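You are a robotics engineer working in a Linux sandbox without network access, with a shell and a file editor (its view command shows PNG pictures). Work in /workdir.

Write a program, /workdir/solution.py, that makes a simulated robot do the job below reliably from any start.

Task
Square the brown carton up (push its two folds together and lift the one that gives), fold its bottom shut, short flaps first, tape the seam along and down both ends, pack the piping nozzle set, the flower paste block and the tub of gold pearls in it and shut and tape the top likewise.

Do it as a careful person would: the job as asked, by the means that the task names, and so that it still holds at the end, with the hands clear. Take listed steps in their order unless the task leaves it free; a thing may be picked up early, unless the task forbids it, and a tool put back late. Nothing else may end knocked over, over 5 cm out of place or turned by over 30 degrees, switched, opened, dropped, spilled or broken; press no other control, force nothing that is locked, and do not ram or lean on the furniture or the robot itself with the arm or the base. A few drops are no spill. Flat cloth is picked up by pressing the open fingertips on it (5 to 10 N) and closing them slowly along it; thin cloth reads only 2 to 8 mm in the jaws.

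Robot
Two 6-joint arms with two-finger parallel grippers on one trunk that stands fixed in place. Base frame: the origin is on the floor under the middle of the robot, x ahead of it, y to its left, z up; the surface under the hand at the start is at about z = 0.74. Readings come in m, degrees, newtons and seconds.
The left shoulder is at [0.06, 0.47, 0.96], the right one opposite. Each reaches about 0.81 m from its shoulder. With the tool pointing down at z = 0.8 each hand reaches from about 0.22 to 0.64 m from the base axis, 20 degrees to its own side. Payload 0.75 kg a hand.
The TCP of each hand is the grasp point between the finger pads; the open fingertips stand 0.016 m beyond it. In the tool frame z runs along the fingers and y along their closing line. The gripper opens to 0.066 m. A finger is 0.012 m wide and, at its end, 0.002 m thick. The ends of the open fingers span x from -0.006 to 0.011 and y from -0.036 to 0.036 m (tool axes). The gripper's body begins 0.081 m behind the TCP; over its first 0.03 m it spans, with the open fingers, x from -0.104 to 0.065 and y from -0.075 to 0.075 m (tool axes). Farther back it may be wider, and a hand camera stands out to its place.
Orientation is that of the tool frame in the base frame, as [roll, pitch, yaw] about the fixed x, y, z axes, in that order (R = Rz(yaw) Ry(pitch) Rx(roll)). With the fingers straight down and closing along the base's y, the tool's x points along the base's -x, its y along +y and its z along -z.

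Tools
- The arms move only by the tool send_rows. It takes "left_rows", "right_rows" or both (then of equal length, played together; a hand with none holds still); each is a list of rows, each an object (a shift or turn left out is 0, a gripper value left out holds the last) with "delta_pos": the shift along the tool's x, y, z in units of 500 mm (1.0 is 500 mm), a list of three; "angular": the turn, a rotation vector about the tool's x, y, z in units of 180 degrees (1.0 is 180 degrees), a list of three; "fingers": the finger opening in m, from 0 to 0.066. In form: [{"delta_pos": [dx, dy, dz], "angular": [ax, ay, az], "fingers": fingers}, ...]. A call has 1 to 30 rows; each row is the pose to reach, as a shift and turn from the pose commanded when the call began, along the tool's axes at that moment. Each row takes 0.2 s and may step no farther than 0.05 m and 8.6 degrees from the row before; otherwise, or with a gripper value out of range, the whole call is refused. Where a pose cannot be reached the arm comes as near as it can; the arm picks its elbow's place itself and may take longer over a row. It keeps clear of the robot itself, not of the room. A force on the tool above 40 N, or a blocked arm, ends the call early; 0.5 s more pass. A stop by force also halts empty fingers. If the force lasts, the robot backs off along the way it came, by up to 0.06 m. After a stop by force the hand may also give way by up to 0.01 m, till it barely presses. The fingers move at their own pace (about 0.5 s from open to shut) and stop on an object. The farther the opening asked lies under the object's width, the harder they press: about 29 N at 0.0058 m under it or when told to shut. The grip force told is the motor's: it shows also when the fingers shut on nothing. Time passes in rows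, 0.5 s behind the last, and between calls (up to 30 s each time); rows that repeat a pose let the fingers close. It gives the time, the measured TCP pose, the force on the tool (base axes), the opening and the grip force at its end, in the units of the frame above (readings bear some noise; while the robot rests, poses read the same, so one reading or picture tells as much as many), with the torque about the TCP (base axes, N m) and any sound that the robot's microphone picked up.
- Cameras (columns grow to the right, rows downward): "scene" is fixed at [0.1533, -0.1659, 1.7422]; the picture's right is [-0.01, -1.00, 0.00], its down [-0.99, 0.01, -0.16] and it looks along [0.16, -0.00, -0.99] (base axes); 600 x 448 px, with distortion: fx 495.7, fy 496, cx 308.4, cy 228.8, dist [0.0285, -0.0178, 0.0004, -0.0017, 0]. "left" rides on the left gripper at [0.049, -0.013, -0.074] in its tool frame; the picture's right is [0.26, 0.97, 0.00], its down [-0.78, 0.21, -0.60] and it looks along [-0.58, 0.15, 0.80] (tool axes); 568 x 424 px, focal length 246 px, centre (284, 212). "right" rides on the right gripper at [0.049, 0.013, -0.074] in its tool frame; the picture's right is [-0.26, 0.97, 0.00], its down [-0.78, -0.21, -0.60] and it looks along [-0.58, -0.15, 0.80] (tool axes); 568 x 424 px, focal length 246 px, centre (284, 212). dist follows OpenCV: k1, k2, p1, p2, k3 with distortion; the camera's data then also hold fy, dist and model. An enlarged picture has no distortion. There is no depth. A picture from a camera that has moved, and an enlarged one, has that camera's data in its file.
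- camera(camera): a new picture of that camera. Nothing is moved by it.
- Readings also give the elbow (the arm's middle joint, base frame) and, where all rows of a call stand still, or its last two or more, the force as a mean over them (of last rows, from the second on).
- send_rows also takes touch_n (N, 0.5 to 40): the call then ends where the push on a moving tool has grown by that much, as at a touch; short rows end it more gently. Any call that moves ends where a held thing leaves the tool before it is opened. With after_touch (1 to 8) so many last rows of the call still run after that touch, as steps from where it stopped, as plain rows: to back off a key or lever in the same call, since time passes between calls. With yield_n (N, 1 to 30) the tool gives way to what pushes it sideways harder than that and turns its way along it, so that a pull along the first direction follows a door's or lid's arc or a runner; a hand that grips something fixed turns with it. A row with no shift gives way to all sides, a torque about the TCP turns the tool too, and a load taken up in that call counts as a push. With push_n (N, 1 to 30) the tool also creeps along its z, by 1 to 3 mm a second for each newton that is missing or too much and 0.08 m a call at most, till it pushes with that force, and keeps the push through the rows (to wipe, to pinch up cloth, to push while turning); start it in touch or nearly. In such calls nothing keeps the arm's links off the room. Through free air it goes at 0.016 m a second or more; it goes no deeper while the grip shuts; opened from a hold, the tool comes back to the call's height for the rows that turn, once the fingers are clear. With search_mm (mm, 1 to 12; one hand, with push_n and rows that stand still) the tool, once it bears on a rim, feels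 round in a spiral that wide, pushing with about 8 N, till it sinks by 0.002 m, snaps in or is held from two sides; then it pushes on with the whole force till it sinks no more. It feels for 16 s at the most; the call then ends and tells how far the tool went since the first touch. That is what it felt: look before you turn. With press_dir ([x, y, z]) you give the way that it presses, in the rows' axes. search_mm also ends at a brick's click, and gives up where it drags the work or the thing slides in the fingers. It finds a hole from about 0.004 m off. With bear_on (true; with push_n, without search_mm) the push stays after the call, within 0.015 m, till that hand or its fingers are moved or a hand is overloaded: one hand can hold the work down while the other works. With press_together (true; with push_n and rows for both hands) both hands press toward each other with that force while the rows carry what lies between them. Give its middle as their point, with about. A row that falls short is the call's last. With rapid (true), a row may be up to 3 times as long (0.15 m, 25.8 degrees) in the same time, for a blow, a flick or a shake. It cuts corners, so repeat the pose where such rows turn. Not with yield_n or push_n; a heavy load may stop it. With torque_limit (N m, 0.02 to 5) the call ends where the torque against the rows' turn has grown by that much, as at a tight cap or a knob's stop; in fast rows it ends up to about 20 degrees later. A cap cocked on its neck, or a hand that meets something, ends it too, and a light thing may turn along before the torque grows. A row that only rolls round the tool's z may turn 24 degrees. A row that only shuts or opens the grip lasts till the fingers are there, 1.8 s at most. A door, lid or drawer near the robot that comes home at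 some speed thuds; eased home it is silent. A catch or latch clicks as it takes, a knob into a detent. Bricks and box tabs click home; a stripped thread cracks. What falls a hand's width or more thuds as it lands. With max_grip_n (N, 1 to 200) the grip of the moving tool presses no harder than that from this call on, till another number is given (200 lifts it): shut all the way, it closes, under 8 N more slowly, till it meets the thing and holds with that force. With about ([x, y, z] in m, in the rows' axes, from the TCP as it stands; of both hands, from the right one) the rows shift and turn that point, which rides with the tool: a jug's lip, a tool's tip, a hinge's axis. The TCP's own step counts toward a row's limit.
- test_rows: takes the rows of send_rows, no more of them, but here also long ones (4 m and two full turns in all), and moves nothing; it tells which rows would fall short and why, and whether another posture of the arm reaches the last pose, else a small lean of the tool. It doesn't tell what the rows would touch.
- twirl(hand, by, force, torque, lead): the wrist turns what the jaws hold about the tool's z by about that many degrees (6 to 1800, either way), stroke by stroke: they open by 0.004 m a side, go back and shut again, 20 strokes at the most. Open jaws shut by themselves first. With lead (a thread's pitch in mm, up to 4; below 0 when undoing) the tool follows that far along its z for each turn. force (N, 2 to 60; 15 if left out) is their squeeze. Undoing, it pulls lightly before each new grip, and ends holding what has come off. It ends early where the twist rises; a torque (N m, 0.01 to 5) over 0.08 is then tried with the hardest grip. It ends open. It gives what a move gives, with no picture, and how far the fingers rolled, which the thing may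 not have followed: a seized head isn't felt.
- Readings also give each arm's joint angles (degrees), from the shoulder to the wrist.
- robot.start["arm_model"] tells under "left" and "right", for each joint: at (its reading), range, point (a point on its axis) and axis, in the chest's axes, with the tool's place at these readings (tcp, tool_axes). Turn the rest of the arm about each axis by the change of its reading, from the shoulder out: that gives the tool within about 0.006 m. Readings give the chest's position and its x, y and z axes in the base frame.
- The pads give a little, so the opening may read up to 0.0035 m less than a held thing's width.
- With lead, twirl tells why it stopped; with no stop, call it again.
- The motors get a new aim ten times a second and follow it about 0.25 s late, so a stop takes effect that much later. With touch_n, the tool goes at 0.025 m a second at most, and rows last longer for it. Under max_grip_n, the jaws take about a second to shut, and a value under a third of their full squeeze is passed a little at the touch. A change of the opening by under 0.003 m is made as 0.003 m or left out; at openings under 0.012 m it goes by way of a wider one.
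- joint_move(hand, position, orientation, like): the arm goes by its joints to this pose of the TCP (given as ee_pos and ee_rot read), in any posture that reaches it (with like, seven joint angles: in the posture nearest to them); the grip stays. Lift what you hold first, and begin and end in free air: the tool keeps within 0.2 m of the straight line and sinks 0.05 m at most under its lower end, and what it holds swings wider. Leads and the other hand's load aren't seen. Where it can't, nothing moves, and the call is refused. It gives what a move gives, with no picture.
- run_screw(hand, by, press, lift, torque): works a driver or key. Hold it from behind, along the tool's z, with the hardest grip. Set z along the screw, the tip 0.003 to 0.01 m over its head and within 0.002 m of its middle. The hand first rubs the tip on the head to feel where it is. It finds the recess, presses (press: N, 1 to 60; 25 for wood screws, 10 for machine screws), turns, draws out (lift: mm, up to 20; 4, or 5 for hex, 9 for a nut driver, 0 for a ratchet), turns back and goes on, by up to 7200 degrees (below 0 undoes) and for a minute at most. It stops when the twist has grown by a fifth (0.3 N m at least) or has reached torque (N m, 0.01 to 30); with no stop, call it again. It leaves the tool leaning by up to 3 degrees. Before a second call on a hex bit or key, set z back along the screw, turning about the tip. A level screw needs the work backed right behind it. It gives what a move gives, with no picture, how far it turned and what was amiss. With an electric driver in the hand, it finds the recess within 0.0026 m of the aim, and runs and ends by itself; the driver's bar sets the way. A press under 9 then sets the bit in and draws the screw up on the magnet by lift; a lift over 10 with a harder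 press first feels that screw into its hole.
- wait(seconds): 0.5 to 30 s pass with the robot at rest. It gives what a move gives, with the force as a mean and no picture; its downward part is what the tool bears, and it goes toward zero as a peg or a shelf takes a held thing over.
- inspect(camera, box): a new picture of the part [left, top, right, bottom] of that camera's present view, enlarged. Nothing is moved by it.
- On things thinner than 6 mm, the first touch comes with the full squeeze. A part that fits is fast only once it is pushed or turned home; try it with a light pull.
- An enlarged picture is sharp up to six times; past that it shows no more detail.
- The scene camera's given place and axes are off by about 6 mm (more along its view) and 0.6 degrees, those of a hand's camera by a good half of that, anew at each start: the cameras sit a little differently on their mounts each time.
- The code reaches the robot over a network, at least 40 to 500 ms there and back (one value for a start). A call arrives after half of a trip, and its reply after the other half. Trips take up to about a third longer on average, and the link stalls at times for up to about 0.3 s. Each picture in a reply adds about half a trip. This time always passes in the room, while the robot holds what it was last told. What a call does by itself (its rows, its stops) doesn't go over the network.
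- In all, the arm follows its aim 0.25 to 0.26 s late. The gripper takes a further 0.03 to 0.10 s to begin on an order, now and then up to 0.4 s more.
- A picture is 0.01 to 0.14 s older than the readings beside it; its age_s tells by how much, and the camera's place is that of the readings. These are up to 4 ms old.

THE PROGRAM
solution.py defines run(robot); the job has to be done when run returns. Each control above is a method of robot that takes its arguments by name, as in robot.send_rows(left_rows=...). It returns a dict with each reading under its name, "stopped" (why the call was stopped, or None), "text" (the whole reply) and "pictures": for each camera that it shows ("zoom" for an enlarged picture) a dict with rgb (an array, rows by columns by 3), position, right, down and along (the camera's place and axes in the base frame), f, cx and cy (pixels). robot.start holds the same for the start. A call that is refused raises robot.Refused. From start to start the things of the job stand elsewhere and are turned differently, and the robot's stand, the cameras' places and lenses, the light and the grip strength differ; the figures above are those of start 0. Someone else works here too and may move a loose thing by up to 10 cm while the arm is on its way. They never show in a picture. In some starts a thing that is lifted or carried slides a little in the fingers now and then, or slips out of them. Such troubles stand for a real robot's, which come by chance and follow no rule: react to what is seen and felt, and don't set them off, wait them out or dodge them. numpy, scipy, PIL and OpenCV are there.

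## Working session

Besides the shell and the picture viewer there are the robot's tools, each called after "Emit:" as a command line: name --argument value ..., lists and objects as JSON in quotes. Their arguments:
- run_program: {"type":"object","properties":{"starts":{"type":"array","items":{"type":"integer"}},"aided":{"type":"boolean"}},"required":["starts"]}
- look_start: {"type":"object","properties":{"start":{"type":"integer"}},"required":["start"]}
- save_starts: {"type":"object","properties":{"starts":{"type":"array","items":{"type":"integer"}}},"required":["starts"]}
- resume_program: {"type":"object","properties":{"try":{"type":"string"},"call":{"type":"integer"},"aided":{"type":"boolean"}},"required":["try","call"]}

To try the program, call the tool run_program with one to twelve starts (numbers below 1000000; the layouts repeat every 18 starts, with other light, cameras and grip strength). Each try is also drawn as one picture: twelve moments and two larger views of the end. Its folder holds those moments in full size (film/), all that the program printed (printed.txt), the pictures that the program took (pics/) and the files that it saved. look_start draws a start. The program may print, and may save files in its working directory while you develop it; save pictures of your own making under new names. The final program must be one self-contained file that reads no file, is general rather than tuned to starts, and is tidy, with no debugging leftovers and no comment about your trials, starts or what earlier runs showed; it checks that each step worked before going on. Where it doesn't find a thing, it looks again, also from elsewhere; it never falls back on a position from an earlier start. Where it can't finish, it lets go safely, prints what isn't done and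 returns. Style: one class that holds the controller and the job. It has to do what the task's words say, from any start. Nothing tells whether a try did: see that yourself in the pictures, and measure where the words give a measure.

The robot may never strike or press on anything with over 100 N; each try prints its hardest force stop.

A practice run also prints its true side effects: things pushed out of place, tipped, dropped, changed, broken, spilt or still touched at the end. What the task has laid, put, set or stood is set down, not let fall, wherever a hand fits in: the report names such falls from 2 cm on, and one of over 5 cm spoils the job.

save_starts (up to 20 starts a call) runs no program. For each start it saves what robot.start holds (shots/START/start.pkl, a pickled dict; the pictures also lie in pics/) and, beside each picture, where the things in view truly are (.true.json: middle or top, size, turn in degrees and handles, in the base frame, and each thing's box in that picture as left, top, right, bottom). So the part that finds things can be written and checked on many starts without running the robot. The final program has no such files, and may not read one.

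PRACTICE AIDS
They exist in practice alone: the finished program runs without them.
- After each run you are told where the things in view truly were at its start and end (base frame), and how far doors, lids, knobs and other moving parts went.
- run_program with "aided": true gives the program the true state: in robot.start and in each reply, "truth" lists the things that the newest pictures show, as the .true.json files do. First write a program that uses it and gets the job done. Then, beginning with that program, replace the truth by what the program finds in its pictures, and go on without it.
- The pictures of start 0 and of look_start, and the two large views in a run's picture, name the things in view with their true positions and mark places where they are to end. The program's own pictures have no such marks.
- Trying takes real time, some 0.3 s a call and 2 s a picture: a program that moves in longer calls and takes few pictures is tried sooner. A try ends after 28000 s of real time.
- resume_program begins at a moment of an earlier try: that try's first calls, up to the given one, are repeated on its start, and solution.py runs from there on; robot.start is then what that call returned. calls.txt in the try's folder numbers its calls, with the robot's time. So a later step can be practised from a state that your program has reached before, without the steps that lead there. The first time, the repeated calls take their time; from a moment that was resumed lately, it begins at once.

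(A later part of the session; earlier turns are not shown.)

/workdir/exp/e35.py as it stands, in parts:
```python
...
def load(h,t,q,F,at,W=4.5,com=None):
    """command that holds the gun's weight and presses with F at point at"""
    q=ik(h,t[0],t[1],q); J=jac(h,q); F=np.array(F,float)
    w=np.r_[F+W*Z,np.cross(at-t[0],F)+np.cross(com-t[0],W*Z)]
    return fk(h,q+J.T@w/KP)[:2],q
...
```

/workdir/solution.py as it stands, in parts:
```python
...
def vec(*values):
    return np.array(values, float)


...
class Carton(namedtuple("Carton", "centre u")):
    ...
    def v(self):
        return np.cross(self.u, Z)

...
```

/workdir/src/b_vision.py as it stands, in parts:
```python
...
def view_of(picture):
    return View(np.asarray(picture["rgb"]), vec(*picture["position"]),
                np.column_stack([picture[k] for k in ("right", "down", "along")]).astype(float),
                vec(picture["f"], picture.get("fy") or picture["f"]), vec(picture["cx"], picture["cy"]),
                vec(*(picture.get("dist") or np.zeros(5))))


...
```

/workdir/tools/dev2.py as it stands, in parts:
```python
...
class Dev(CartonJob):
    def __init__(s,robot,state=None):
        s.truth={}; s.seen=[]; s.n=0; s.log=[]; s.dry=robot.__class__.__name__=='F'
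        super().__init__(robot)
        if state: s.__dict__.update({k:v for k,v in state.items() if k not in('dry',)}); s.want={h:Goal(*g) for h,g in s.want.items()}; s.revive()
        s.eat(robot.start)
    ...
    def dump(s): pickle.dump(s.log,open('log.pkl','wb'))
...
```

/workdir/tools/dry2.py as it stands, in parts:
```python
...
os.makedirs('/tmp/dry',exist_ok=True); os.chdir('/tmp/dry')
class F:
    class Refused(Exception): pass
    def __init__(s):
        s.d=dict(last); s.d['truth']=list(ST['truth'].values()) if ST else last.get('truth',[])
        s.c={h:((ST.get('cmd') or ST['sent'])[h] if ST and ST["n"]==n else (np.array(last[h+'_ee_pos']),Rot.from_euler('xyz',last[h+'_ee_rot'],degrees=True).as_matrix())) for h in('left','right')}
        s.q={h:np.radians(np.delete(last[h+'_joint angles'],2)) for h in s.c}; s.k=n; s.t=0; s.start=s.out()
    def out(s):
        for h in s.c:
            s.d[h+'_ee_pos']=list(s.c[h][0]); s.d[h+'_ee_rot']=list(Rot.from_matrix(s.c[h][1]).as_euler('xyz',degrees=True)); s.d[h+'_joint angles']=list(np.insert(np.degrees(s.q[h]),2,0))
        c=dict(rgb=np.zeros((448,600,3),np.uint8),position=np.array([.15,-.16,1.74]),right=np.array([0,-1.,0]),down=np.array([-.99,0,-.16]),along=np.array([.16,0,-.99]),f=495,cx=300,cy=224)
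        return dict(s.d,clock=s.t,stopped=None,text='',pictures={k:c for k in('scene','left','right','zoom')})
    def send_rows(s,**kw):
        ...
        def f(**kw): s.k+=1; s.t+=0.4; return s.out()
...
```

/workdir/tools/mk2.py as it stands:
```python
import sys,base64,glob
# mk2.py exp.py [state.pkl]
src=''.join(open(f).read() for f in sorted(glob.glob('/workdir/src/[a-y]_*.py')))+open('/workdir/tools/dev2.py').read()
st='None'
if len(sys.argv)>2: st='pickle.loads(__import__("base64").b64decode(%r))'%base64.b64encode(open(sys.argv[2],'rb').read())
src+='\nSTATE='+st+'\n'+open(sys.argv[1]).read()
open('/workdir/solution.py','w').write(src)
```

Emit:
run_program --starts '[0,2,7,8,10,12,13,15,16]' --aided true

```text
start 0: the program crashed; ended at 0 s after 0 calls; force stops 0; side effects: none; picture: runs/045_start0/film.png
truly, at the start (base frame, m): brown carton middle [0.32, -0.15, 0.742], turned -90.0 degrees; piping nozzle set middle [0.276, 0.102, 0.76], turned 77.0 degrees; brown carton inside top [0.275, -0.15, 0.818], turned -90.0 degrees; flower paste block middle [0.35, 0.075, 0.757], turned -90.0 degrees; tub of gold pearls middle [0.445, 0.055, 0.772], turned -90.0 degrees; brown carton left wall middle [0.32, -0.12, 0.748], turned to 2.0 degrees (shut 90.0, open 0.0); brown carton left top flap middle [0.405, -0.12, 0.748], turned to 0.0 degrees (shut 90.0, open 0.0); brown carton left bottom flap middle [0.235, -0.12, 0.748], turned to 0.0 degrees (shut 90.0, open 0.0); brown carton back top flap middle [0.409, -0.3, 0.751], turned to 0.0 degrees (shut 90.0, open 0.0); brown carton front top flap middle [0.409, -0.15, 0.742], turned to 0.0 degrees (shut 90.0, open 0.0); brown carton back wall middle [0.32, -0.3, 0.751],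 turned to 178.0 degrees (shut 90.0, open 0.0); brown carton front bottom flap middle [0.231, -0.15, 0.742], turned to 0.0 degrees (shut 90.0, open 0.0); brown carton back bottom flap middle [0.231, -0.3, 0.751], turned to 0.0 degrees (shut 90.0, open 0.0); carton leaflet middle [0.64, -0.225, 0.873], turned -90.0 degrees; red tape gun middle [0.345, -0.545, 0.769], turned 10.0 degrees
truly, at the end (base frame, m): brown carton middle [0.32, -0.15, 0.742], turned -90.0 degrees; piping nozzle set middle [0.276, 0.102, 0.76], turned 77.0 degrees; brown carton inside top [0.275, -0.15, 0.818], turned -90.0 degrees; flower paste block middle [0.35, 0.075, 0.757], turned -90.0 degrees; tub of gold pearls middle [0.445, 0.055, 0.772], turned -90.0 degrees; brown carton left wall middle [0.32, -0.12, 0.748], turned to 2.0 degrees (shut 90.0, open 0.0); brown carton left top flap middle [0.405, -0.12, 0.748], turned to 0.0 degrees (shut 90.0, open 0.0); brown carton left bottom flap middle [0.235, -0.12, 0.748], turned to 0.0 degrees (shut 90.0, open 0.0); brown carton back top flap middle [0.409, -0.3, 0.751], turned to 0.0 degrees (shut 90.0, open 0.0); brown carton front top flap middle [0.409, -0.15, 0.742], turned to 0.0 degrees (shut 90.0, open 0.0); brown carton back wall middle [0.32, -0.3, 0.751], turned to 178.0 degrees (shut 90.0, open 0.0); brown carton front bottom flap middle [0.231, -0.15, 0.742], turned to 0.0 degrees (shut 90.0, open 0.0); brown carton back bottom flap middle [0.231, -0.3, 0.751], turned to 0.0 degrees (shut 90.0, open 0.0); carton leaflet middle [0.64, -0.225, 0.873], turned -90.0 degrees; red tape gun middle [0.345, -0.545, 0.769], turned 10.0 degrees
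truly, parts that move: brown carton left wall turns from 90 (shut) to 0 (open) degrees: 2 at the start, 2 to 2 on the way, 2 at the end; brown carton left top flap turns from 90 (shut) to 0 (open) degrees: 0 at the start, 0 to 0 on the way, 0 at the end; brown carton left bottom flap turns from 90 (shut) to 0 (open) degrees: 0 at the start, 0 to 0 on the way, 0 at the end; brown carton back top flap turns from 90 (shut) to 0 (open) degrees: 0 at the start, 0 to 0 on the way, 0 at the end; brown carton front top flap turns from 90 (shut) to 0 (open) degrees: 0 at the start, 0 to 0 on the way, 0 at the end; brown carton back wall turns from 90 (shut) to 0 (open) degrees: 178 at the start, 178 to 178 on the way, 178 at the end; brown carton front bottom flap turns from 90 (shut) to 0 (open) degrees: 0 at the start, 0 to 0 on the way, 0 at the end; brown carton back bottom flap turns from 90 (shut) to 0 (open) degrees: 0 at the start, 0 to 0 on the way, 0 at the end
Traceback (most recent call last):
  File "solution.py", line 836, in run
    b=Dev(robot,STATE); b.wake()
  File "solution.py", line 767, in __init__
    super().__init__(robot)
    ~~~~~~~~~~~~~~~~^^^^^^^
  File "solution.py", line 470, in __init__
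    self.scene = view_of(robot.start["pictures"]["scene"]) if "scene" in robot.start.get("pictures", {}) else None
                 ~~~~~~~^^^^^^^^^^^^^^^^^^^^^^^^^^^^^^^^^^
  File "solution.py", line 256, in view_of
    vec(*(picture.get("dist") or np.zeros(5))))
          ^^^^^^^^^^^^^^^^^^^^^^^^^^^^^^^^^^
ValueError: The truth value of an array with more than one element is ambiguous. Use a.any() or a.all()

start 2: the program crashed; ended at 0 s after 0 calls; force stops 0; side effects: none; picture: runs/045_start2/film.png
truly, at the start (base frame, m): brown carton middle [0.411, -0.183, 0.742], turned -121.0 degrees; piping nozzle set middle [0.297, 0.088, 0.76], turned -96.0 degrees; brown carton inside top [0.372, -0.161, 0.818], turned -121.0 degrees; flower paste block middle [0.41, 0.108, 0.757], turned 78.0 degrees; tub of gold pearls middle [0.509, 0.083, 0.772], turned -73.0 degrees; brown carton back wall middle [0.334, -0.312, 0.751], turned to 178.0 degrees (shut 90.0, open 0.0); brown carton left wall middle [0.426, -0.157, 0.748], turned to 2.0 degrees (shut 90.0, open 0.0); brown carton back top flap middle [0.41, -0.358, 0.751], turned to 0.0 degrees (shut 90.0, open 0.0); brown carton front top flap middle [0.487, -0.229, 0.742], turned to 0.0 degrees (shut 90.0, open 0.0); brown carton left top flap middle [0.499, -0.201, 0.748], turned to 0.0 degrees (shut 90.0, open 0.0); brown carton back bottom flap middle [0.258, -0.267, 0.751], turned to 0.0 degrees (shut 90.0, open 0.0); brown carton front bottom flap middle [0.334, -0.138, 0.742], turned to 0.0 degrees (shut 90.0, open 0.0); brown carton left bottom flap middle [0.353, -0.114, 0.748], turned to 0.0 degrees (shut 90.0, open 0.0); carton leaflet middle [0.704, -0.187, 0.873], turned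 -99.0 degrees; red tape gun middle [0.406, -0.515, 0.769], turned 4.0 degrees
truly, at the end (base frame, m): brown carton middle [0.411, -0.183, 0.742], turned -121.0 degrees; piping nozzle set middle [0.297, 0.088, 0.76], turned -96.0 degrees; brown carton inside top [0.372, -0.161, 0.818], turned -121.0 degrees; flower paste block middle [0.41, 0.108, 0.757], turned 78.0 degrees; tub of gold pearls middle [0.509, 0.083, 0.772], turned -73.0 degrees; brown carton back wall middle [0.334, -0.312, 0.751], turned to 178.0 degrees (shut 90.0, open 0.0); brown carton left wall middle [0.426, -0.157, 0.748], turned to 2.0 degrees (shut 90.0, open 0.0); brown carton back top flap middle [0.41, -0.358, 0.751], turned to 0.0 degrees (shut 90.0, open 0.0); brown carton front top flap middle [0.487, -0.229, 0.742], turned to 0.0 degrees (shut 90.0, open 0.0); brown carton left top flap middle [0.499, -0.201, 0.748], turned to 0.0 degrees (shut 90.0, open 0.0); brown carton back bottom flap middle [0.258, -0.267, 0.751], turned to 0.0 degrees (shut 90.0, open 0.0); brown carton front bottom flap middle [0.334, -0.138, 0.742], turned to 0.0 degrees (shut 90.0, open 0.0); brown carton left bottom flap middle [0.353, -0.114, 0.748], turned to 0.0 degrees (shut 90.0, open 0.0); carton leaflet middle [0.704, -0.187, 0.873], turned -99.0 degrees; red tape gun middle [0.406, -0.515, 0.769], turned 4.0 degrees
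truly, parts that move: brown carton back wall turns from 90 (shut) to 0 (open) degrees: 178 at the start, 178 to 178 on the way, 178 at the end; brown carton left wall turns from 90 (shut) to 0 (open) degrees: 2 at the start, 2 to 2 on the way, 2 at the end; brown carton back top flap turns from 90 (shut) to 0 (open) degrees: 0 at the start, 0 to 0 on the way, 0 at the end; brown carton front top flap turns from 90 (shut) to 0 (open) degrees: 0 at the start, 0 to 0 on the way, 0 at the end; brown carton left top flap turns from 90 (shut) to 0 (open) degrees: 0 at the start, 0 to 0 on the way, 0 at the end; brown carton back bottom flap turns from 90 (shut) to 0 (open) degrees: 0 at the start, 0 to 0 on the way, 0 at the end; brown carton front bottom flap turns from 90 (shut) to 0 (open) degrees: 0 at the start, 0 to 0 on the way, 0 at the end; brown carton left bottom flap turns from 90 (shut) to 0 (open) degrees: 0 at the start, 0 to 0 on the way, 0 at the end
Traceback (most recent call last):
  File "solution.py", line 836, in run
    b=Dev(robot,STATE); b.wake()
  File "solution.py", line 767, in __init__
    super().__init__(robot)
    ~~~~~~~~~~~~~~~~^^^^^^^
  File "solution.py", line 470, in __init__
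    self.scene = view_of(robot.start["pictures"]["scene"]) if "scene" in robot.start.get("pictures", {}) else None
                 ~~~~~~~^^^^^^^^^^^^^^^^^^^^^^^^^^^^^^^^^^
  File "solution.py", line 256, in view_of
    vec(*(picture.get("dist") or np.zeros(5))))
          ^^^^^^^^^^^^^^^^^^^^^^^^^^^^^^^^^^
ValueError: The truth value of an array with more than one element is ambiguous. Use a.any() or a.all()

start 7: the program crashed; ended at 0 s after 0 calls; force stops 0; side effects: none; picture: runs/045_start7/film.png
truly, at the start (base frame, m): piping nozzle set middle [0.406, 0.011, 0.76], turned 168.0 degrees; brown carton inside top [0.471, -0.192, 0.818], turned -124.0 degrees; flower paste block middle [0.519, 0.045, 0.757], turned -83.0 degrees; tub of gold pearls middle [0.6, 0.086, 0.772], turned -97.0 degrees; brown carton back wall middle [0.423, -0.341, 0.751], turned to 178.0 degrees (shut 90.0, open 0.0); brown carton back bottom flap middle [0.349, -0.291, 0.751], turned to 0.0 degrees (shut 90.0, open 0.0); brown carton back top flap middle [0.496, -0.391, 0.751], turned to 0.0 degrees (shut 90.0, open 0.0); brown carton front bottom flap middle [0.434, -0.167, 0.742], turned to 0.0 degrees (shut 90.0, open 0.0); brown carton left bottom flap middle [0.454, -0.144, 0.748], turned to 0.0 degrees (shut 90.0, open 0.0); brown carton left wall middle [0.524, -0.192, 0.748], turned to 2.0 degrees (shut 90.0, open 0.0); brown carton front top flap middle [0.581, -0.267, 0.742], turned to 0.0 degrees (shut 90.0, open 0.0); brown carton left top flap middle [0.594, -0.24, 0.748], turned to 0.0 degrees (shut 90.0, open 0.0); red tape gun middle [0.502, -0.554, 0.769], turned 14.0 degrees; carton leaflet middle [0.795, -0.191, 0.873], turned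 -79.0 degrees
truly, at the end (base frame, m): piping nozzle set middle [0.406, 0.011, 0.76], turned 168.0 degrees; brown carton inside top [0.471, -0.192, 0.818], turned -124.0 degrees; flower paste block middle [0.519, 0.045, 0.757], turned -83.0 degrees; tub of gold pearls middle [0.6, 0.086, 0.772], turned -97.0 degrees; brown carton back wall middle [0.423, -0.341, 0.751], turned to 178.0 degrees (shut 90.0, open 0.0); brown carton back bottom flap middle [0.349, -0.291, 0.751], turned to 0.0 degrees (shut 90.0, open 0.0); brown carton back top flap middle [0.496, -0.391, 0.751], turned to 0.0 degrees (shut 90.0, open 0.0); brown carton front bottom flap middle [0.434, -0.167, 0.742], turned to 0.0 degrees (shut 90.0, open 0.0); brown carton left bottom flap middle [0.454, -0.144, 0.748], turned to 0.0 degrees (shut 90.0, open 0.0); brown carton left wall middle [0.524, -0.192, 0.748], turned to 2.0 degrees (shut 90.0, open 0.0); brown carton front top flap middle [0.581, -0.267, 0.742], turned to 0.0 degrees (shut 90.0, open 0.0); brown carton left top flap middle [0.594, -0.24, 0.748], turned to 0.0 degrees (shut 90.0, open 0.0); red tape gun middle [0.502, -0.554, 0.769], turned 14.0 degrees; carton leaflet middle [0.795, -0.191, 0.873], turned -79.0 degrees
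truly, parts that move: brown carton back wall turns from 90 (shut) to 0 (open) degrees: 178 at the start, 178 to 178 on the way, 178 at the end; brown carton back bottom flap turns from 90 (shut) to 0 (open) degrees: 0 at the start, 0 to 0 on the way, 0 at the end; brown carton back top flap turns from 90 (shut) to 0 (open) degrees: 0 at the start, 0 to 0 on the way, 0 at the end; brown carton front bottom flap turns from 90 (shut) to 0 (open) degrees: 0 at the start, 0 to 0 on the way, 0 at the end; brown carton left bottom flap turns from 90 (shut) to 0 (open) degrees: 0 at the start, 0 to 0 on the way, 0 at the end; brown carton left wall turns from 90 (shut) to 0 (open) degrees: 2 at the start, 2 to 2 on the way, 2 at the end; brown carton front top flap turns from 90 (shut) to 0 (open) degrees: 0 at the start, 0 to 0 on the way, 0 at the end; brown carton left top flap turns from 90 (shut) to 0 (open) degrees: 0 at the start, 0 to 0 on the way, 0 at the end
Traceback (most recent call last):
  File "solution.py", line 836, in run
    b=Dev(robot,STATE); b.wake()
  File "solution.py", line 767, in __init__
    super().__init__(robot)
    ~~~~~~~~~~~~~~~~^^^^^^^
  File "solution.py", line 470, in __init__
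    self.scene = view_of(robot.start["pictures"]["scene"]) if "scene" in robot.start.get("pictures", {}) else None
                 ~~~~~~~^^^^^^^^^^^^^^^^^^^^^^^^^^^^^^^^^^
  File "solution.py", line 256, in view_of
    vec(*(picture.get("dist") or np.zeros(5))))
          ^^^^^^^^^^^^^^^^^^^^^^^^^^^^^^^^^^
ValueError: The truth value of an array with more than one element is ambiguous. Use a.any() or a.all()

start 8: the program crashed; ended at 0 s after 0 calls; force stops 0; side effects: none; picture: runs/045_start8/film.png
truly, at the start (base frame, m): brown carton middle [0.318, -0.072, 0.742], turned -119.0 degrees; piping nozzle set middle [0.239, 0.158, 0.76], turned -105.0 degrees; brown carton inside top [0.279, -0.05, 0.818], turned -119.0 degrees; flower paste block middle [0.346, 0.152, 0.757], turned 69.0 degrees; tub of gold pearls middle [0.466, 0.174, 0.772], turned -113.0 degrees; red tape gun middle [0.335, -0.44, 0.769], turned 1.0 degrees; brown carton left bottom flap middle [0.259, -0.004, 0.748], turned to 0.0 degrees (shut 90.0, open 0.0); brown carton back top flap middle [0.322, -0.246, 0.751], turned to 0.0 degrees (shut 90.0, open 0.0); brown carton front bottom flap middle [0.241, -0.029, 0.742], turned to 0.0 degrees (shut 90.0, open 0.0); brown carton left wall middle [0.333, -0.046, 0.748], turned to 2.0 degrees (shut 90.0, open 0.0); brown carton back wall middle [0.244, -0.203, 0.751], turned to 178.0 degrees (shut 90.0, open 0.0); brown carton left top flap middle [0.407, -0.088, 0.748], turned to 0.0 degrees (shut 90.0, open 0.0); brown carton front top flap middle [0.395, -0.116, 0.742], turned to 0.0 degrees (shut 90.0, open 0.0); carton leaflet middle [0.579, -0.124, 0.873], turned -92.0 degrees
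truly, at the end (base frame, m): brown carton middle [0.318, -0.072, 0.742], turned -119.0 degrees; piping nozzle set middle [0.239, 0.158, 0.76], turned -105.0 degrees; brown carton inside top [0.279, -0.05, 0.818], turned -119.0 degrees; flower paste block middle [0.346, 0.152, 0.757], turned 69.0 degrees; tub of gold pearls middle [0.466, 0.174, 0.772], turned -113.0 degrees; red tape gun middle [0.335, -0.44, 0.769], turned 1.0 degrees; brown carton left bottom flap middle [0.259, -0.004, 0.748], turned to 0.0 degrees (shut 90.0, open 0.0); brown carton back top flap middle [0.322, -0.246, 0.751], turned to 0.0 degrees (shut 90.0, open 0.0); brown carton front bottom flap middle [0.241, -0.029, 0.742], turned to 0.0 degrees (shut 90.0, open 0.0); brown carton left wall middle [0.333, -0.046, 0.748], turned to 2.0 degrees (shut 90.0, open 0.0); brown carton back wall middle [0.244, -0.203, 0.751], turned to 178.0 degrees (shut 90.0, open 0.0); brown carton left top flap middle [0.407, -0.088, 0.748], turned to 0.0 degrees (shut 90.0, open 0.0); brown carton front top flap middle [0.395, -0.116, 0.742], turned to 0.0 degrees (shut 90.0, open 0.0); carton leaflet middle [0.579, -0.124, 0.873], turned -92.0 degrees
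truly, parts that move: brown carton left bottom flap turns from 90 (shut) to 0 (open) degrees: 0 at the start, 0 to 0 on the way, 0 at the end; brown carton back top flap turns from 90 (shut) to 0 (open) degrees: 0 at the start, 0 to 0 on the way, 0 at the end; brown carton front bottom flap turns from 90 (shut) to 0 (open) degrees: 0 at the start, 0 to 0 on the way, 0 at the end; brown carton left wall turns from 90 (shut) to 0 (open) degrees: 2 at the start, 2 to 2 on the way, 2 at the end; brown carton back wall turns from 90 (shut) to 0 (open) degrees: 178 at the start, 178 to 178 on the way, 178 at the end; brown carton left top flap turns from 90 (shut) to 0 (open) degrees: 0 at the start, 0 to 0 on the way, 0 at the end; brown carton front top flap turns from 90 (shut) to 0 (open) degrees: 0 at the start, 0 to 0 on the way, 0 at the end
Traceback (most recent call last):
  File "solution.py", line 836, in run
    b=Dev(robot,STATE); b.wake()
  File "solution.py", line 767, in __init__
    super().__init__(robot)
    ~~~~~~~~~~~~~~~~^^^^^^^
  File "solution.py", line 470, in __init__
    self.scene = view_of(robot.start["pictures"]["scene"]) if "scene" in robot.start.get("pictures", {}) else None
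                 ~~~~~~~^^^^^^^^^^^^^^^^^^^^^^^^^^^^^^^^^^
  File "solution.py", line 256, in view_of
    vec(*(picture.get("dist") or np.zeros(5))))
          ^^^^^^^^^^^^^^^^^^^^^^^^^^^^^^^^^^
ValueError: The truth value of an array with more than one element is ambiguous. Use a.any() or a.all()

start 10: the program crashed; ended at 0 s after 0 calls; force stops 0; side effects: none; picture: runs/045_start10/film.png
truly, at the start (base frame, m): brown carton middle [0.352, -0.018, 0.742], turned -100.0 degrees; piping nozzle set middle [0.284, 0.248, 0.76], turned 39.0 degrees; brown carton inside top [0.308, -0.01, 0.818], turned -100.0 degrees; flower paste block middle [0.398, 0.242, 0.757], turned -127.0 degrees; tub of gold pearls middle [0.494, 0.216, 0.772], turned -70.0 degrees; brown carton left wall middle [0.357, 0.012, 0.748], turned to 2.0 degrees (shut 90.0, open 0.0); brown carton left bottom flap middle [0.274, 0.027, 0.748], turned to 0.0 degrees (shut 90.0, open 0.0); brown carton left top flap middle [0.441, -0.004, 0.748], turned to 0.0 degrees (shut 90.0, open 0.0); brown carton front bottom flap middle [0.264, -0.001, 0.742], turned to 0.0 degrees (shut 90.0, open 0.0); brown carton front top flap middle [0.439, -0.034, 0.742], turned to 0.0 degrees (shut 90.0, open 0.0); brown carton back wall middle [0.324, -0.165, 0.751], turned to 178.0 degrees (shut 90.0, open 0.0); brown carton back bottom flap middle [0.237, -0.149, 0.751], turned to 0.0 degrees (shut 90.0, open 0.0); brown carton back top flap middle [0.412, -0.181, 0.751], turned to 0.0 degrees (shut 90.0, open 0.0); carton leaflet middle [0.708, -0.068, 0.873], turned -92.0 degrees; red tape gun middle [0.389, -0.362, 0.769], turned 20.0 degrees
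truly, at the end (base frame, m): brown carton middle [0.352, -0.018, 0.742], turned -100.0 degrees; piping nozzle set middle [0.284, 0.248, 0.76], turned 39.0 degrees; brown carton inside top [0.308, -0.01, 0.818], turned -100.0 degrees; flower paste block middle [0.398, 0.242, 0.757], turned -127.0 degrees; tub of gold pearls middle [0.494, 0.216, 0.772], turned -70.0 degrees; brown carton left wall middle [0.357, 0.012, 0.748], turned to 2.0 degrees (shut 90.0, open 0.0); brown carton left bottom flap middle [0.274, 0.027, 0.748], turned to 0.0 degrees (shut 90.0, open 0.0); brown carton left top flap middle [0.441, -0.004, 0.748], turned to 0.0 degrees (shut 90.0, open 0.0); brown carton front bottom flap middle [0.264, -0.001, 0.742], turned to 0.0 degrees (shut 90.0, open 0.0); brown carton front top flap middle [0.439, -0.034, 0.742], turned to 0.0 degrees (shut 90.0, open 0.0); brown carton back wall middle [0.324, -0.165, 0.751], turned to 178.0 degrees (shut 90.0, open 0.0); brown carton back bottom flap middle [0.237, -0.149, 0.751], turned to 0.0 degrees (shut 90.0, open 0.0); brown carton back top flap middle [0.412, -0.181, 0.751], turned to 0.0 degrees (shut 90.0, open 0.0); carton leaflet middle [0.708, -0.068, 0.873], turned -92.0 degrees; red tape gun middle [0.389, -0.362, 0.769], turned 20.0 degrees
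truly, parts that move: brown carton left wall turns from 90 (shut) to 0 (open) degrees: 2 at the start, 2 to 2 on the way, 2 at the end; brown carton left bottom flap turns from 90 (shut) to 0 (open) degrees: 0 at the start, 0 to 0 on the way, 0 at the end; brown carton left top flap turns from 90 (shut) to 0 (open) degrees: 0 at the start, 0 to 0 on the way, 0 at the end; brown carton front bottom flap turns from 90 (shut) to 0 (open) degrees: 0 at the start, 0 to 0 on the way, 0 at the end; brown carton front top flap turns from 90 (shut) to 0 (open) degrees: 0 at the start, 0 to 0 on the way, 0 at the end; brown carton back wall turns from 90 (shut) to 0 (open) degrees: 178 at the start, 178 to 178 on the way, 178 at the end; brown carton back bottom flap turns from 90 (shut) to 0 (open) degrees: 0 at the start, 0 to 0 on the way, 0 at the end; brown carton back top flap turns from 90 (shut) to 0 (open) degrees: 0 at the start, 0 to 0 on the way, 0 at the end
Traceback (most recent call last):
  File "solution.py", line 836, in run
    b=Dev(robot,STATE); b.wake()
  File "solution.py", line 767, in __init__
    super().__init__(robot)
    ~~~~~~~~~~~~~~~~^^^^^^^
  File "solution.py", line 470, in __init__
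    self.scene = view_of(robot.start["pictures"]["scene"]) if "scene" in robot.start.get("pictures", {}) else None
                 ~~~~~~~^^^^^^^^^^^^^^^^^^^^^^^^^^^^^^^^^^
  File "solution.py", line 256, in view_of
    vec(*(picture.get("dist") or np.zeros(5))))
          ^^^^^^^^^^^^^^^^^^^^^^^^^^^^^^^^^^
ValueError: The truth value of an array with more than one element is ambiguous. Use a.any() or a.all()

start 12: the program crashed; ended at 0 s after 0 calls; force stops 0; side effects: none; picture: runs/045_start12/film.png
truly, at the start (base frame, m): brown carton middle [0.346, -0.027, 0.742], turned -103.0 degrees; piping nozzle set middle [0.243, 0.197, 0.76], turned -85.0 degrees; brown carton inside top [0.302, -0.017, 0.818], turned -103.0 degrees; flower paste block middle [0.334, 0.194, 0.757], turned -75.0 degrees; tub of gold pearls middle [0.435, 0.198, 0.772], turned -106.0 degrees; brown carton left bottom flap middle [0.27, 0.021, 0.748], turned to 0.0 degrees (shut 90.0, open 0.0); brown carton left wall middle [0.352, 0.002, 0.748], turned to 2.0 degrees (shut 90.0, open 0.0); brown carton front bottom flap middle [0.259, -0.007, 0.742], turned to 0.0 degrees (shut 90.0, open 0.0); brown carton back bottom flap middle [0.225, -0.153, 0.751], turned to 0.0 degrees (shut 90.0, open 0.0); brown carton back wall middle [0.312, -0.173, 0.751], turned to 178.0 degrees (shut 90.0, open 0.0); brown carton left top flap middle [0.435, -0.017, 0.748], turned to 0.0 degrees (shut 90.0, open 0.0); brown carton front top flap middle [0.432, -0.047, 0.742], turned to 0.0 degrees (shut 90.0, open 0.0); brown carton back top flap middle [0.398, -0.193, 0.751], turned to 0.0 degrees (shut 90.0, open 0.0); carton leaflet middle [0.63, -0.135, 0.873],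 turned -91.0 degrees; red tape gun middle [0.349, -0.373, 0.769], turned 22.0 degrees
truly, at the end (base frame, m): brown carton middle [0.346, -0.027, 0.742], turned -103.0 degrees; piping nozzle set middle [0.243, 0.197, 0.76], turned -85.0 degrees; brown carton inside top [0.302, -0.017, 0.818], turned -103.0 degrees; flower paste block middle [0.334, 0.194, 0.757], turned -75.0 degrees; tub of gold pearls middle [0.435, 0.198, 0.772], turned -106.0 degrees; brown carton left bottom flap middle [0.27, 0.021, 0.748], turned to 0.0 degrees (shut 90.0, open 0.0); brown carton left wall middle [0.352, 0.002, 0.748], turned to 2.0 degrees (shut 90.0, open 0.0); brown carton front bottom flap middle [0.259, -0.007, 0.742], turned to 0.0 degrees (shut 90.0, open 0.0); brown carton back bottom flap middle [0.225, -0.153, 0.751], turned to 0.0 degrees (shut 90.0, open 0.0); brown carton back wall middle [0.312, -0.173, 0.751], turned to 178.0 degrees (shut 90.0, open 0.0); brown carton left top flap middle [0.435, -0.017, 0.748], turned to 0.0 degrees (shut 90.0, open 0.0); brown carton front top flap middle [0.432, -0.047, 0.742], turned to 0.0 degrees (shut 90.0, open 0.0); brown carton back top flap middle [0.398, -0.193, 0.751], turned to 0.0 degrees (shut 90.0, open 0.0); carton leaflet middle [0.63, -0.135, 0.873], turned -91.0 degrees; red tape gun middle [0.349, -0.373, 0.769], turned 22.0 degrees
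truly, parts that move: brown carton left bottom flap turns from 90 (shut) to 0 (open) degrees: 0 at the start, 0 to 0 on the way, 0 at the end; brown carton left wall turns from 90 (shut) to 0 (open) degrees: 2 at the start, 2 to 2 on the way, 2 at the end; brown carton front bottom flap turns from 90 (shut) to 0 (open) degrees: 0 at the start, 0 to 0 on the way, 0 at the end; brown carton back bottom flap turns from 90 (shut) to 0 (open) degrees: 0 at the start, 0 to 0 on the way, 0 at the end; brown carton back wall turns from 90 (shut) to 0 (open) degrees: 178 at the start, 178 to 178 on the way, 178 at the end; brown carton left top flap turns from 90 (shut) to 0 (open) degrees: 0 at the start, 0 to 0 on the way, 0 at the end; brown carton front top flap turns from 90 (shut) to 0 (open) degrees: 0 at the start, 0 to 0 on the way, 0 at the end; brown carton back top flap turns from 90 (shut) to 0 (open) degrees: 0 at the start, 0 to 0 on the way, 0 at the end
Traceback (most recent call last):
  File "solution.py", line 836, in run
    b=Dev(robot,STATE); b.wake()
  File "solution.py", line 767, in __init__
    super().__init__(robot)
    ~~~~~~~~~~~~~~~~^^^^^^^
  File "solution.py", line 470, in __init__
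    self.scene = view_of(robot.start["pictures"]["scene"]) if "scene" in robot.start.get("pictures", {}) else None
                 ~~~~~~~^^^^^^^^^^^^^^^^^^^^^^^^^^^^^^^^^^
  File "solution.py", line 256, in view_of
    vec(*(picture.get("dist") or np.zeros(5))))
          ^^^^^^^^^^^^^^^^^^^^^^^^^^^^^^^^^^
ValueError: The truth value of an array with more than one element is ambiguous. Use a.any() or a.all()

start 13: the program crashed; ended at 0 s after 0 calls; force stops 0; side effects: none; picture: runs/045_start13/film.png
truly, at the start (base frame, m): piping nozzle set middle [0.354, 0.029, 0.76], turned -83.0 degrees; brown carton inside top [0.405, -0.181, 0.818], turned -116.0 degrees; flower paste block middle [0.439, 0.005, 0.757], turned -93.0 degrees; tub of gold pearls middle [0.525, 0.002, 0.772], turned -73.0 degrees; brown carton back wall middle [0.38, -0.336, 0.751], turned to 178.0 degrees (shut 90.0, open 0.0); brown carton back bottom flap middle [0.3, -0.297, 0.751], turned to 0.0 degrees (shut 90.0, open 0.0); brown carton left bottom flap middle [0.382, -0.137, 0.748], turned to 0.0 degrees (shut 90.0, open 0.0); brown carton back top flap middle [0.46, -0.374, 0.751], turned to 0.0 degrees (shut 90.0, open 0.0); brown carton front bottom flap middle [0.365, -0.162, 0.742], turned to 0.0 degrees (shut 90.0, open 0.0); brown carton left wall middle [0.458, -0.174, 0.748], turned to 2.0 degrees (shut 90.0, open 0.0); brown carton front top flap middle [0.525, -0.239, 0.742], turned to 0.0 degrees (shut 90.0, open 0.0); brown carton left top flap middle [0.534, -0.211, 0.748], turned to 0.0 degrees (shut 90.0, open 0.0); red tape gun middle [0.429, -0.577, 0.769], turned 14.0 degrees; carton leaflet middle [0.726, -0.25, 0.873], turned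 -85.0 degrees
truly, at the end (base frame, m): piping nozzle set middle [0.354, 0.029, 0.76], turned -83.0 degrees; brown carton inside top [0.405, -0.181, 0.818], turned -116.0 degrees; flower paste block middle [0.439, 0.005, 0.757], turned -93.0 degrees; tub of gold pearls middle [0.525, 0.002, 0.772], turned -73.0 degrees; brown carton back wall middle [0.38, -0.336, 0.751], turned to 178.0 degrees (shut 90.0, open 0.0); brown carton back bottom flap middle [0.3, -0.297, 0.751], turned to 0.0 degrees (shut 90.0, open 0.0); brown carton left bottom flap middle [0.382, -0.137, 0.748], turned to 0.0 degrees (shut 90.0, open 0.0); brown carton back top flap middle [0.46, -0.374, 0.751], turned to 0.0 degrees (shut 90.0, open 0.0); brown carton front bottom flap middle [0.365, -0.162, 0.742], turned to 0.0 degrees (shut 90.0, open 0.0); brown carton left wall middle [0.458, -0.174, 0.748], turned to 2.0 degrees (shut 90.0, open 0.0); brown carton front top flap middle [0.525, -0.239, 0.742], turned to 0.0 degrees (shut 90.0, open 0.0); brown carton left top flap middle [0.534, -0.211, 0.748], turned to 0.0 degrees (shut 90.0, open 0.0); red tape gun middle [0.429, -0.577, 0.769], turned 14.0 degrees; carton leaflet middle [0.726, -0.25, 0.873], turned -85.0 degrees
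truly, parts that move: brown carton back wall turns from 90 (shut) to 0 (open) degrees: 178 at the start, 178 to 178 on the way, 178 at the end; brown carton back bottom flap turns from 90 (shut) to 0 (open) degrees: 0 at the start, 0 to 0 on the way, 0 at the end; brown carton left bottom flap turns from 90 (shut) to 0 (open) degrees: 0 at the start, 0 to 0 on the way, 0 at the end; brown carton back top flap turns from 90 (shut) to 0 (open) degrees: 0 at the start, 0 to 0 on the way, 0 at the end; brown carton front bottom flap turns from 90 (shut) to 0 (open) degrees: 0 at the start, 0 to 0 on the way, 0 at the end; brown carton left wall turns from 90 (shut) to 0 (open) degrees: 2 at the start, 2 to 2 on the way, 2 at the end; brown carton front top flap turns from 90 (shut) to 0 (open) degrees: 0 at the start, 0 to 0 on the way, 0 at the end; brown carton left top flap turns from 90 (shut) to 0 (open) degrees: 0 at the start, 0 to 0 on the way, 0 at the end
Traceback (most recent call last):
  File "solution.py", line 836, in run
    b=Dev(robot,STATE); b.wake()
  File "solution.py", line 767, in __init__
    super().__init__(robot)
    ~~~~~~~~~~~~~~~~^^^^^^^
  File "solution.py", line 470, in __init__
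    self.scene = view_of(robot.start["pictures"]["scene"]) if "scene" in robot.start.get("pictures", {}) else None
                 ~~~~~~~^^^^^^^^^^^^^^^^^^^^^^^^^^^^^^^^^^
  File "solution.py", line 256, in view_of
    vec(*(picture.get("dist") or np.zeros(5))))
          ^^^^^^^^^^^^^^^^^^^^^^^^^^^^^^^^^^
ValueError: The truth value of an array with more than one element is ambiguous. Use a.any() or a.all()

start 15: the program crashed; ended at 0 s after 0 calls; force stops 0; side effects: none; picture: runs/045_start15/film.png
truly, at the start (base frame, m): brown carton middle [0.429, 0.009, 0.742], turned -82.0 degrees; piping nozzle set middle [0.338, 0.259, 0.76], turned -52.0 degrees; brown carton inside top [0.385, 0.002, 0.818], turned -82.0 degrees; flower paste block middle [0.457, 0.253, 0.757], turned 19.0 degrees; tub of gold pearls middle [0.557, 0.218, 0.772], turned -65.0 degrees; brown carton back bottom flap middle [0.363, -0.153, 0.751], turned to 0.0 degrees (shut 90.0, open 0.0); brown carton back wall middle [0.451, -0.14, 0.751], turned to 178.0 degrees (shut 90.0, open 0.0); brown carton front bottom flap middle [0.341, -0.004, 0.742], turned to 0.0 degrees (shut 90.0, open 0.0); brown carton left bottom flap middle [0.34, 0.026, 0.748], turned to 0.0 degrees (shut 90.0, open 0.0); brown carton left wall middle [0.424, 0.038, 0.748], turned to 2.0 degrees (shut 90.0, open 0.0); brown carton back top flap middle [0.539, -0.127, 0.751], turned to 0.0 degrees (shut 90.0, open 0.0); brown carton front top flap middle [0.517, 0.022, 0.742], turned to 0.0 degrees (shut 90.0, open 0.0); brown carton left top flap middle [0.508, 0.051, 0.748], turned to 0.0 degrees (shut 90.0, open 0.0); red tape gun middle [0.421, -0.368, 0.769], turned 25.0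 degrees; carton leaflet middle [0.738, -0.047, 0.873], turned -94.0 degrees
truly, at the end (base frame, m): brown carton middle [0.429, 0.009, 0.742], turned -82.0 degrees; piping nozzle set middle [0.338, 0.259, 0.76], turned -52.0 degrees; brown carton inside top [0.385, 0.002, 0.818], turned -82.0 degrees; flower paste block middle [0.457, 0.253, 0.757], turned 19.0 degrees; tub of gold pearls middle [0.557, 0.218, 0.772], turned -65.0 degrees; brown carton back bottom flap middle [0.363, -0.153, 0.751], turned to 0.0 degrees (shut 90.0, open 0.0); brown carton back wall middle [0.451, -0.14, 0.751], turned to 178.0 degrees (shut 90.0, open 0.0); brown carton front bottom flap middle [0.341, -0.004, 0.742], turned to 0.0 degrees (shut 90.0, open 0.0); brown carton left bottom flap middle [0.34, 0.026, 0.748], turned to 0.0 degrees (shut 90.0, open 0.0); brown carton left wall middle [0.424, 0.038, 0.748], turned to 2.0 degrees (shut 90.0, open 0.0); brown carton back top flap middle [0.539, -0.127, 0.751], turned to 0.0 degrees (shut 90.0, open 0.0); brown carton front top flap middle [0.517, 0.022, 0.742], turned to 0.0 degrees (shut 90.0, open 0.0); brown carton left top flap middle [0.508, 0.051, 0.748], turned to 0.0 degrees (shut 90.0, open 0.0); red tape gun middle [0.421, -0.368, 0.769], turned 25.0 degrees; carton leaflet middle [0.738, -0.047, 0.873], turned -94.0 degrees
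truly, parts that move: brown carton back bottom flap turns from 90 (shut) to 0 (open) degrees: 0 at the start, 0 to 0 on the way, 0 at the end; brown carton back wall turns from 90 (shut) to 0 (open) degrees: 178 at the start, 178 to 178 on the way, 178 at the end; brown carton front bottom flap turns from 90 (shut) to 0 (open) degrees: 0 at the start, 0 to 0 on the way, 0 at the end; brown carton left bottom flap turns from 90 (shut) to 0 (open) degrees: 0 at the start, 0 to 0 on the way, 0 at the end; brown carton left wall turns from 90 (shut) to 0 (open) degrees: 2 at the start, 2 to 2 on the way, 2 at the end; brown carton back top flap turns from 90 (shut) to 0 (open) degrees: 0 at the start, 0 to 0 on the way, 0 at the end; brown carton front top flap turns from 90 (shut) to 0 (open) degrees: 0 at the start, 0 to 0 on the way, 0 at the end; brown carton left top flap turns from 90 (shut) to 0 (open) degrees: 0 at the start, 0 to 0 on the way, 0 at the end
Traceback (most recent call last):
  File "solution.py", line 836, in run
    b=Dev(robot,STATE); b.wake()
  File "solution.py", line 767, in __init__
    super().__init__(robot)
    ~~~~~~~~~~~~~~~~^^^^^^^
  File "solution.py", line 470, in __init__
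    self.scene = view_of(robot.start["pictures"]["scene"]) if "scene" in robot.start.get("pictures", {}) else None
                 ~~~~~~~^^^^^^^^^^^^^^^^^^^^^^^^^^^^^^^^^^
  File "solution.py", line 256, in view_of
    vec(*(picture.get("dist") or np.zeros(5))))
          ^^^^^^^^^^^^^^^^^^^^^^^^^^^^^^^^^^
ValueError: The truth value of an array with more than one element is ambiguous. Use a.any() or a.all()

start 16: the program crashed; ended at 0 s after 0 calls; force stops 0; side effects: none; picture: runs/045_start16/film.png
truly, at the start (base frame, m): piping nozzle set middle [0.307, 0.209, 0.76], turned 14.0 degrees; brown carton inside top [0.376, -0.039, 0.818], turned -143.0 degrees; flower paste block middle [0.42, 0.137, 0.757], turned 74.0 degrees; tub of gold pearls middle [0.502, 0.13, 0.772], turned -94.0 degrees; brown carton back bottom flap middle [0.229, -0.094, 0.751], turned to 0.0 degrees (shut 90.0, open 0.0); brown carton back wall middle [0.283, -0.165, 0.751], turned to 178.0 degrees (shut 90.0, open 0.0); brown carton left bottom flap middle [0.376, 0.011, 0.748], turned to 0.0 degrees (shut 90.0, open 0.0); brown carton front bottom flap middle [0.349, -0.004, 0.742], turned to 0.0 degrees (shut 90.0, open 0.0); brown carton back top flap middle [0.336, -0.236, 0.751], turned to 0.0 degrees (shut 90.0, open 0.0); brown carton left wall middle [0.427, -0.057, 0.748], turned to 2.0 degrees (shut 90.0, open 0.0); brown carton front top flap middle [0.456, -0.146, 0.742], turned to 0.0 degrees (shut 90.0, open 0.0); brown carton left top flap middle [0.478, -0.125, 0.748], turned to 0.0 degrees (shut 90.0, open 0.0)
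truly, at the end (base frame, m): piping nozzle set middle [0.307, 0.209, 0.76], turned 14.0 degrees; brown carton inside top [0.376, -0.039, 0.818], turned -143.0 degrees; flower paste block middle [0.42, 0.137, 0.757], turned 74.0 degrees; tub of gold pearls middle [0.502, 0.13, 0.772], turned -94.0 degrees; brown carton back bottom flap middle [0.229, -0.094, 0.751], turned to 0.0 degrees (shut 90.0, open 0.0); brown carton back wall middle [0.283, -0.165, 0.751], turned to 178.0 degrees (shut 90.0, open 0.0); brown carton left bottom flap middle [0.376, 0.011, 0.748], turned to 0.0 degrees (shut 90.0, open 0.0); brown carton front bottom flap middle [0.349, -0.004, 0.742], turned to 0.0 degrees (shut 90.0, open 0.0); brown carton back top flap middle [0.336, -0.236, 0.751], turned to 0.0 degrees (shut 90.0, open 0.0); brown carton left wall middle [0.427, -0.057, 0.748], turned to 2.0 degrees (shut 90.0, open 0.0); brown carton front top flap middle [0.456, -0.146, 0.742], turned to 0.0 degrees (shut 90.0, open 0.0); brown carton left top flap middle [0.478, -0.125, 0.748], turned to 0.0 degrees (shut 90.0, open 0.0)
truly, parts that move: brown carton back bottom flap turns from 90 (shut) to 0 (open) degrees: 0 at the start, 0 to 0 on the way, 0 at the end; brown carton back wall turns from 90 (shut) to 0 (open) degrees: 178 at the start, 178 to 178 on the way, 178 at the end; brown carton left bottom flap turns from 90 (shut) to 0 (open) degrees: 0 at the start, 0 to 0 on the way, 0 at the end; brown carton front bottom flap turns from 90 (shut) to 0 (open) degrees: 0 at the start, 0 to 0 on the way, 0 at the end; brown carton back top flap turns from 90 (shut) to 0 (open) degrees: 0 at the start, 0 to 0 on the way, 0 at the end; brown carton left wall turns from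 90 (shut) to 0 (open) degrees: 2 at the start, 2 to 2 on the way, 2 at the end; brown carton front top flap turns from 90 (shut) to 0 (open) degrees: 0 at the start, 0 to 0 on the way, 0 at the end; brown carton left top flap turns from 90 (shut) to 0 (open) degrees: 0 at the start, 0 to 0 on the way, 0 at the end
Traceback (most recent call last):
  File "solution.py", line 836, in run
    b=Dev(robot,STATE); b.wake()
  File "solution.py", line 767, in __init__
    super().__init__(robot)
    ~~~~~~~~~~~~~~~~^^^^^^^
  File "solution.py", line 470, in __init__
    self.scene = view_of(robot.start["pictures"]["scene"]) if "scene" in robot.start.get("pictures", {}) else None
                 ~~~~~~~^^^^^^^^^^^^^^^^^^^^^^^^^^^^^^^^^^
  File "solution.py", line 256, in view_of
    vec(*(picture.get("dist") or np.zeros(5))))
          ^^^^^^^^^^^^^^^^^^^^^^^^^^^^^^^^^^
ValueError: The truth value of an array with more than one element is ambiguous. Use a.any() or a.all()
```

```bash
cd /workdir && python3 - <<'E'
s=open('src/b_vision.py').read()
s=s.replace('picture.get("fy") or picture["f"]','picture.get("fy", picture["f"])').replace('vec(*(picture.get("dist") or np.zeros(5)))','vec(*picture.get("dist", np.zeros(5)))')
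open('src/b_vision.py','w').write(s)
s=open('tools/dry2.py').read()
s=s.replace("pictures={k:c for k in('scene','left','right','zoom')}","pictures=dict(PICS,zoom=PICS['scene'])").replace("class F:","PICS=pickle.load(open(f'/workdir/shots/{sys.argv[2] if sys.argv[1]==\"start\" else 0}/start.pkl','rb'))['pictures']\nclass F:")
open('tools/dry2.py','w').write(s)
s=open('tools/mk2.py').read()
s=s.replace("open('/workdir/solution.py','w')","""src+='''
_run=run
def run(robot):
    try: _run(robot)
    except Exception as e:
        if robot.__class__.__name__=='F': raise
        import traceback; print('FAIL',repr(e)[:150],[f'{f.name}:{f.lineno}' for f in traceback.extract_tb(e.__traceback__)[1:]])
    finally:
        if Dev.last: Dev.last.dump()
'''
open('/workdir/solution.py','w')""")
open('tools/mk2.py','w').write(s)
s=open('tools/dev2.py').read()
s=s.replace("    def __init__(s,robot,state=None):\n","    last=None\n    def __init__(s,robot,state=None):\n        Dev.last=s\n")
open('tools/dev2.py','w').write(s)
import pickle
print({k:{a:(type(b).__name__) for a,b in v.items()} for k,v in pickle.load(open('shots/3/start.pkl','rb'))['pictures'].items()})
E
python3 tools/mk2.py x/g1.py; python3 tools/dry2.py start 10
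```

```text
{'scene': {'position': 'ndarray', 'right': 'ndarray', 'down': 'ndarray', 'along': 'ndarray', 'f': 'float', 'cx': 'float', 'cy': 'float', 'fy': 'float', 'dist': 'ndarray', 'model': 'str', 'age_s': 'float', 'rgb': 'ndarray'}, 'right': {'position': 'ndarray', 'right': 'ndarray', 'down': 'ndarray', 'along': 'ndarray', 'f': 'float', 'cx': 'float', 'cy': 'float', 'age_s': 'float', 'rgb': 'ndarray'}, 'left': {'position': 'ndarray', 'right': 'ndarray', 'down': 'ndarray', 'along': 'ndarray', 'f': 'float', 'cx': 'float', 'cy': 'float', 'age_s': 'float', 'rgb': 'ndarray'}}
dry ok, calls to 66 sim s 161
```

Emit:
run_program --starts '[10]' --aided true

```text
start 10: the program ran to its end; ended at 94 s after 42 calls; force stops 0; side effects: piping nozzle set was let fall 3 cm into its place; picture: runs/046_start10/film.png
truly, at the start (base frame, m): brown carton middle [0.352, -0.018, 0.742], turned -100.0 degrees; piping nozzle set middle [0.284, 0.248, 0.76], turned 39.0 degrees; brown carton inside top [0.308, -0.01, 0.818], turned -100.0 degrees; flower paste block middle [0.398, 0.242, 0.757], turned -127.0 degrees; tub of gold pearls middle [0.494, 0.216, 0.772], turned -70.0 degrees; brown carton left wall middle [0.357, 0.012, 0.748], turned to 2.0 degrees (shut 90.0, open 0.0); brown carton left bottom flap middle [0.274, 0.027, 0.748], turned to 0.0 degrees (shut 90.0, open 0.0); brown carton left top flap middle [0.441, -0.004, 0.748], turned to 0.0 degrees (shut 90.0, open 0.0); brown carton front bottom flap middle [0.264, -0.001, 0.742], turned to 0.0 degrees (shut 90.0, open 0.0); brown carton front top flap middle [0.439, -0.034, 0.742], turned to 0.0 degrees (shut 90.0, open 0.0); brown carton back wall middle [0.324, -0.165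, 0.751], turned to 178.0 degrees (shut 90.0, open 0.0); brown carton back bottom flap middle [0.237, -0.149, 0.751], turned to 0.0 degrees (shut 90.0, open 0.0); brown carton back top flap middle [0.412, -0.181, 0.751], turned to 0.0 degrees (shut 90.0, open 0.0); carton leaflet middle [0.708, -0.068, 0.873], turned -92.0 degrees; red tape gun middle [0.389, -0.362, 0.769], turned 20.0 degrees
truly, at the end (base frame, m): brown carton middle [0.352, -0.018, 0.742], turned -100.0 degrees; piping nozzle set middle [0.285, 0.245, 0.76], turned 36.0 degrees; brown carton inside top [0.308, -0.01, 0.818], turned -100.0 degrees; flower paste block middle [0.519, 0.343, 0.757], turned -89.0 degrees; tub of gold pearls middle [0.494, 0.216, 0.772], turned -70.0 degrees; brown carton left bottom flap middle [0.274, 0.027, 0.748], turned to 0.0 degrees (shut 90.0, open 0.0); brown carton left wall middle [0.357, 0.012, 0.748], turned to 2.0 degrees (shut 90.0, open 0.0); brown carton front bottom flap middle [0.264, -0.001, 0.742], turned to 0.0 degrees (shut 90.0, open 0.0); brown carton left top flap middle [0.441, -0.004, 0.748], turned to 0.0 degrees (shut 90.0, open 0.0); brown carton front top flap middle [0.439, -0.034, 0.742], turned to 0.0 degrees (shut 90.0, open 0.0); brown carton back bottom flap middle [0.237, -0.149, 0.751], turned to 0.0 degrees (shut 90.0, open 0.0); brown carton back wall middle [0.324, -0.165, 0.751], turned to 178.0 degrees (shut 90.0, open 0.0)
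truly, parts that move: brown carton left wall turns from 90 (shut) to 0 (open) degrees: 2 at the start, 2 to 2 on the way, 2 at the end; brown carton left bottom flap turns from 90 (shut) to 0 (open) degrees: 0 at the start, 0 to 0 on the way, 0 at the end; brown carton left top flap turns from 90 (shut) to 0 (open) degrees: 0 at the start, 0 to 0 on the way, 0 at the end; brown carton front bottom flap turns from 90 (shut) to 0 (open) degrees: 0 at the start, 0 to 0 on the way, 0 at the end; brown carton front top flap turns from 90 (shut) to 0 (open) degrees: 0 at the start, 0 to 0 on the way, 0 at the end; brown carton back wall turns from 90 (shut) to 0 (open) degrees: 178 at the start, 178 to 178 on the way, 178 at the end; brown carton back bottom flap turns from 90 (shut) to 0 (open) degrees: 0 at the start, 0 to 0 on the way, 0 at the end; brown carton back top flap turns from 90 (shut) to 0 (open) degrees: 0 at the start, 0 to 0 on the way, 0 at the end
cal [0.8 0.6 0.7 0.7 0.3 0.6 0.7 0.6 0.2] [0.7 6.7 0. ] trim [-0.55  0.19] [ 0.01 -0.07]
  STOP 42 stopped in row 5 (left hand): the held thing left the tool; the commanded pose is now the measured o
FAIL Setback('stopped in row 5 (left hand): the held thing left the tool; the commanded pose is now the measured one') ['run:849', 'park:717', 'go:602']
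```

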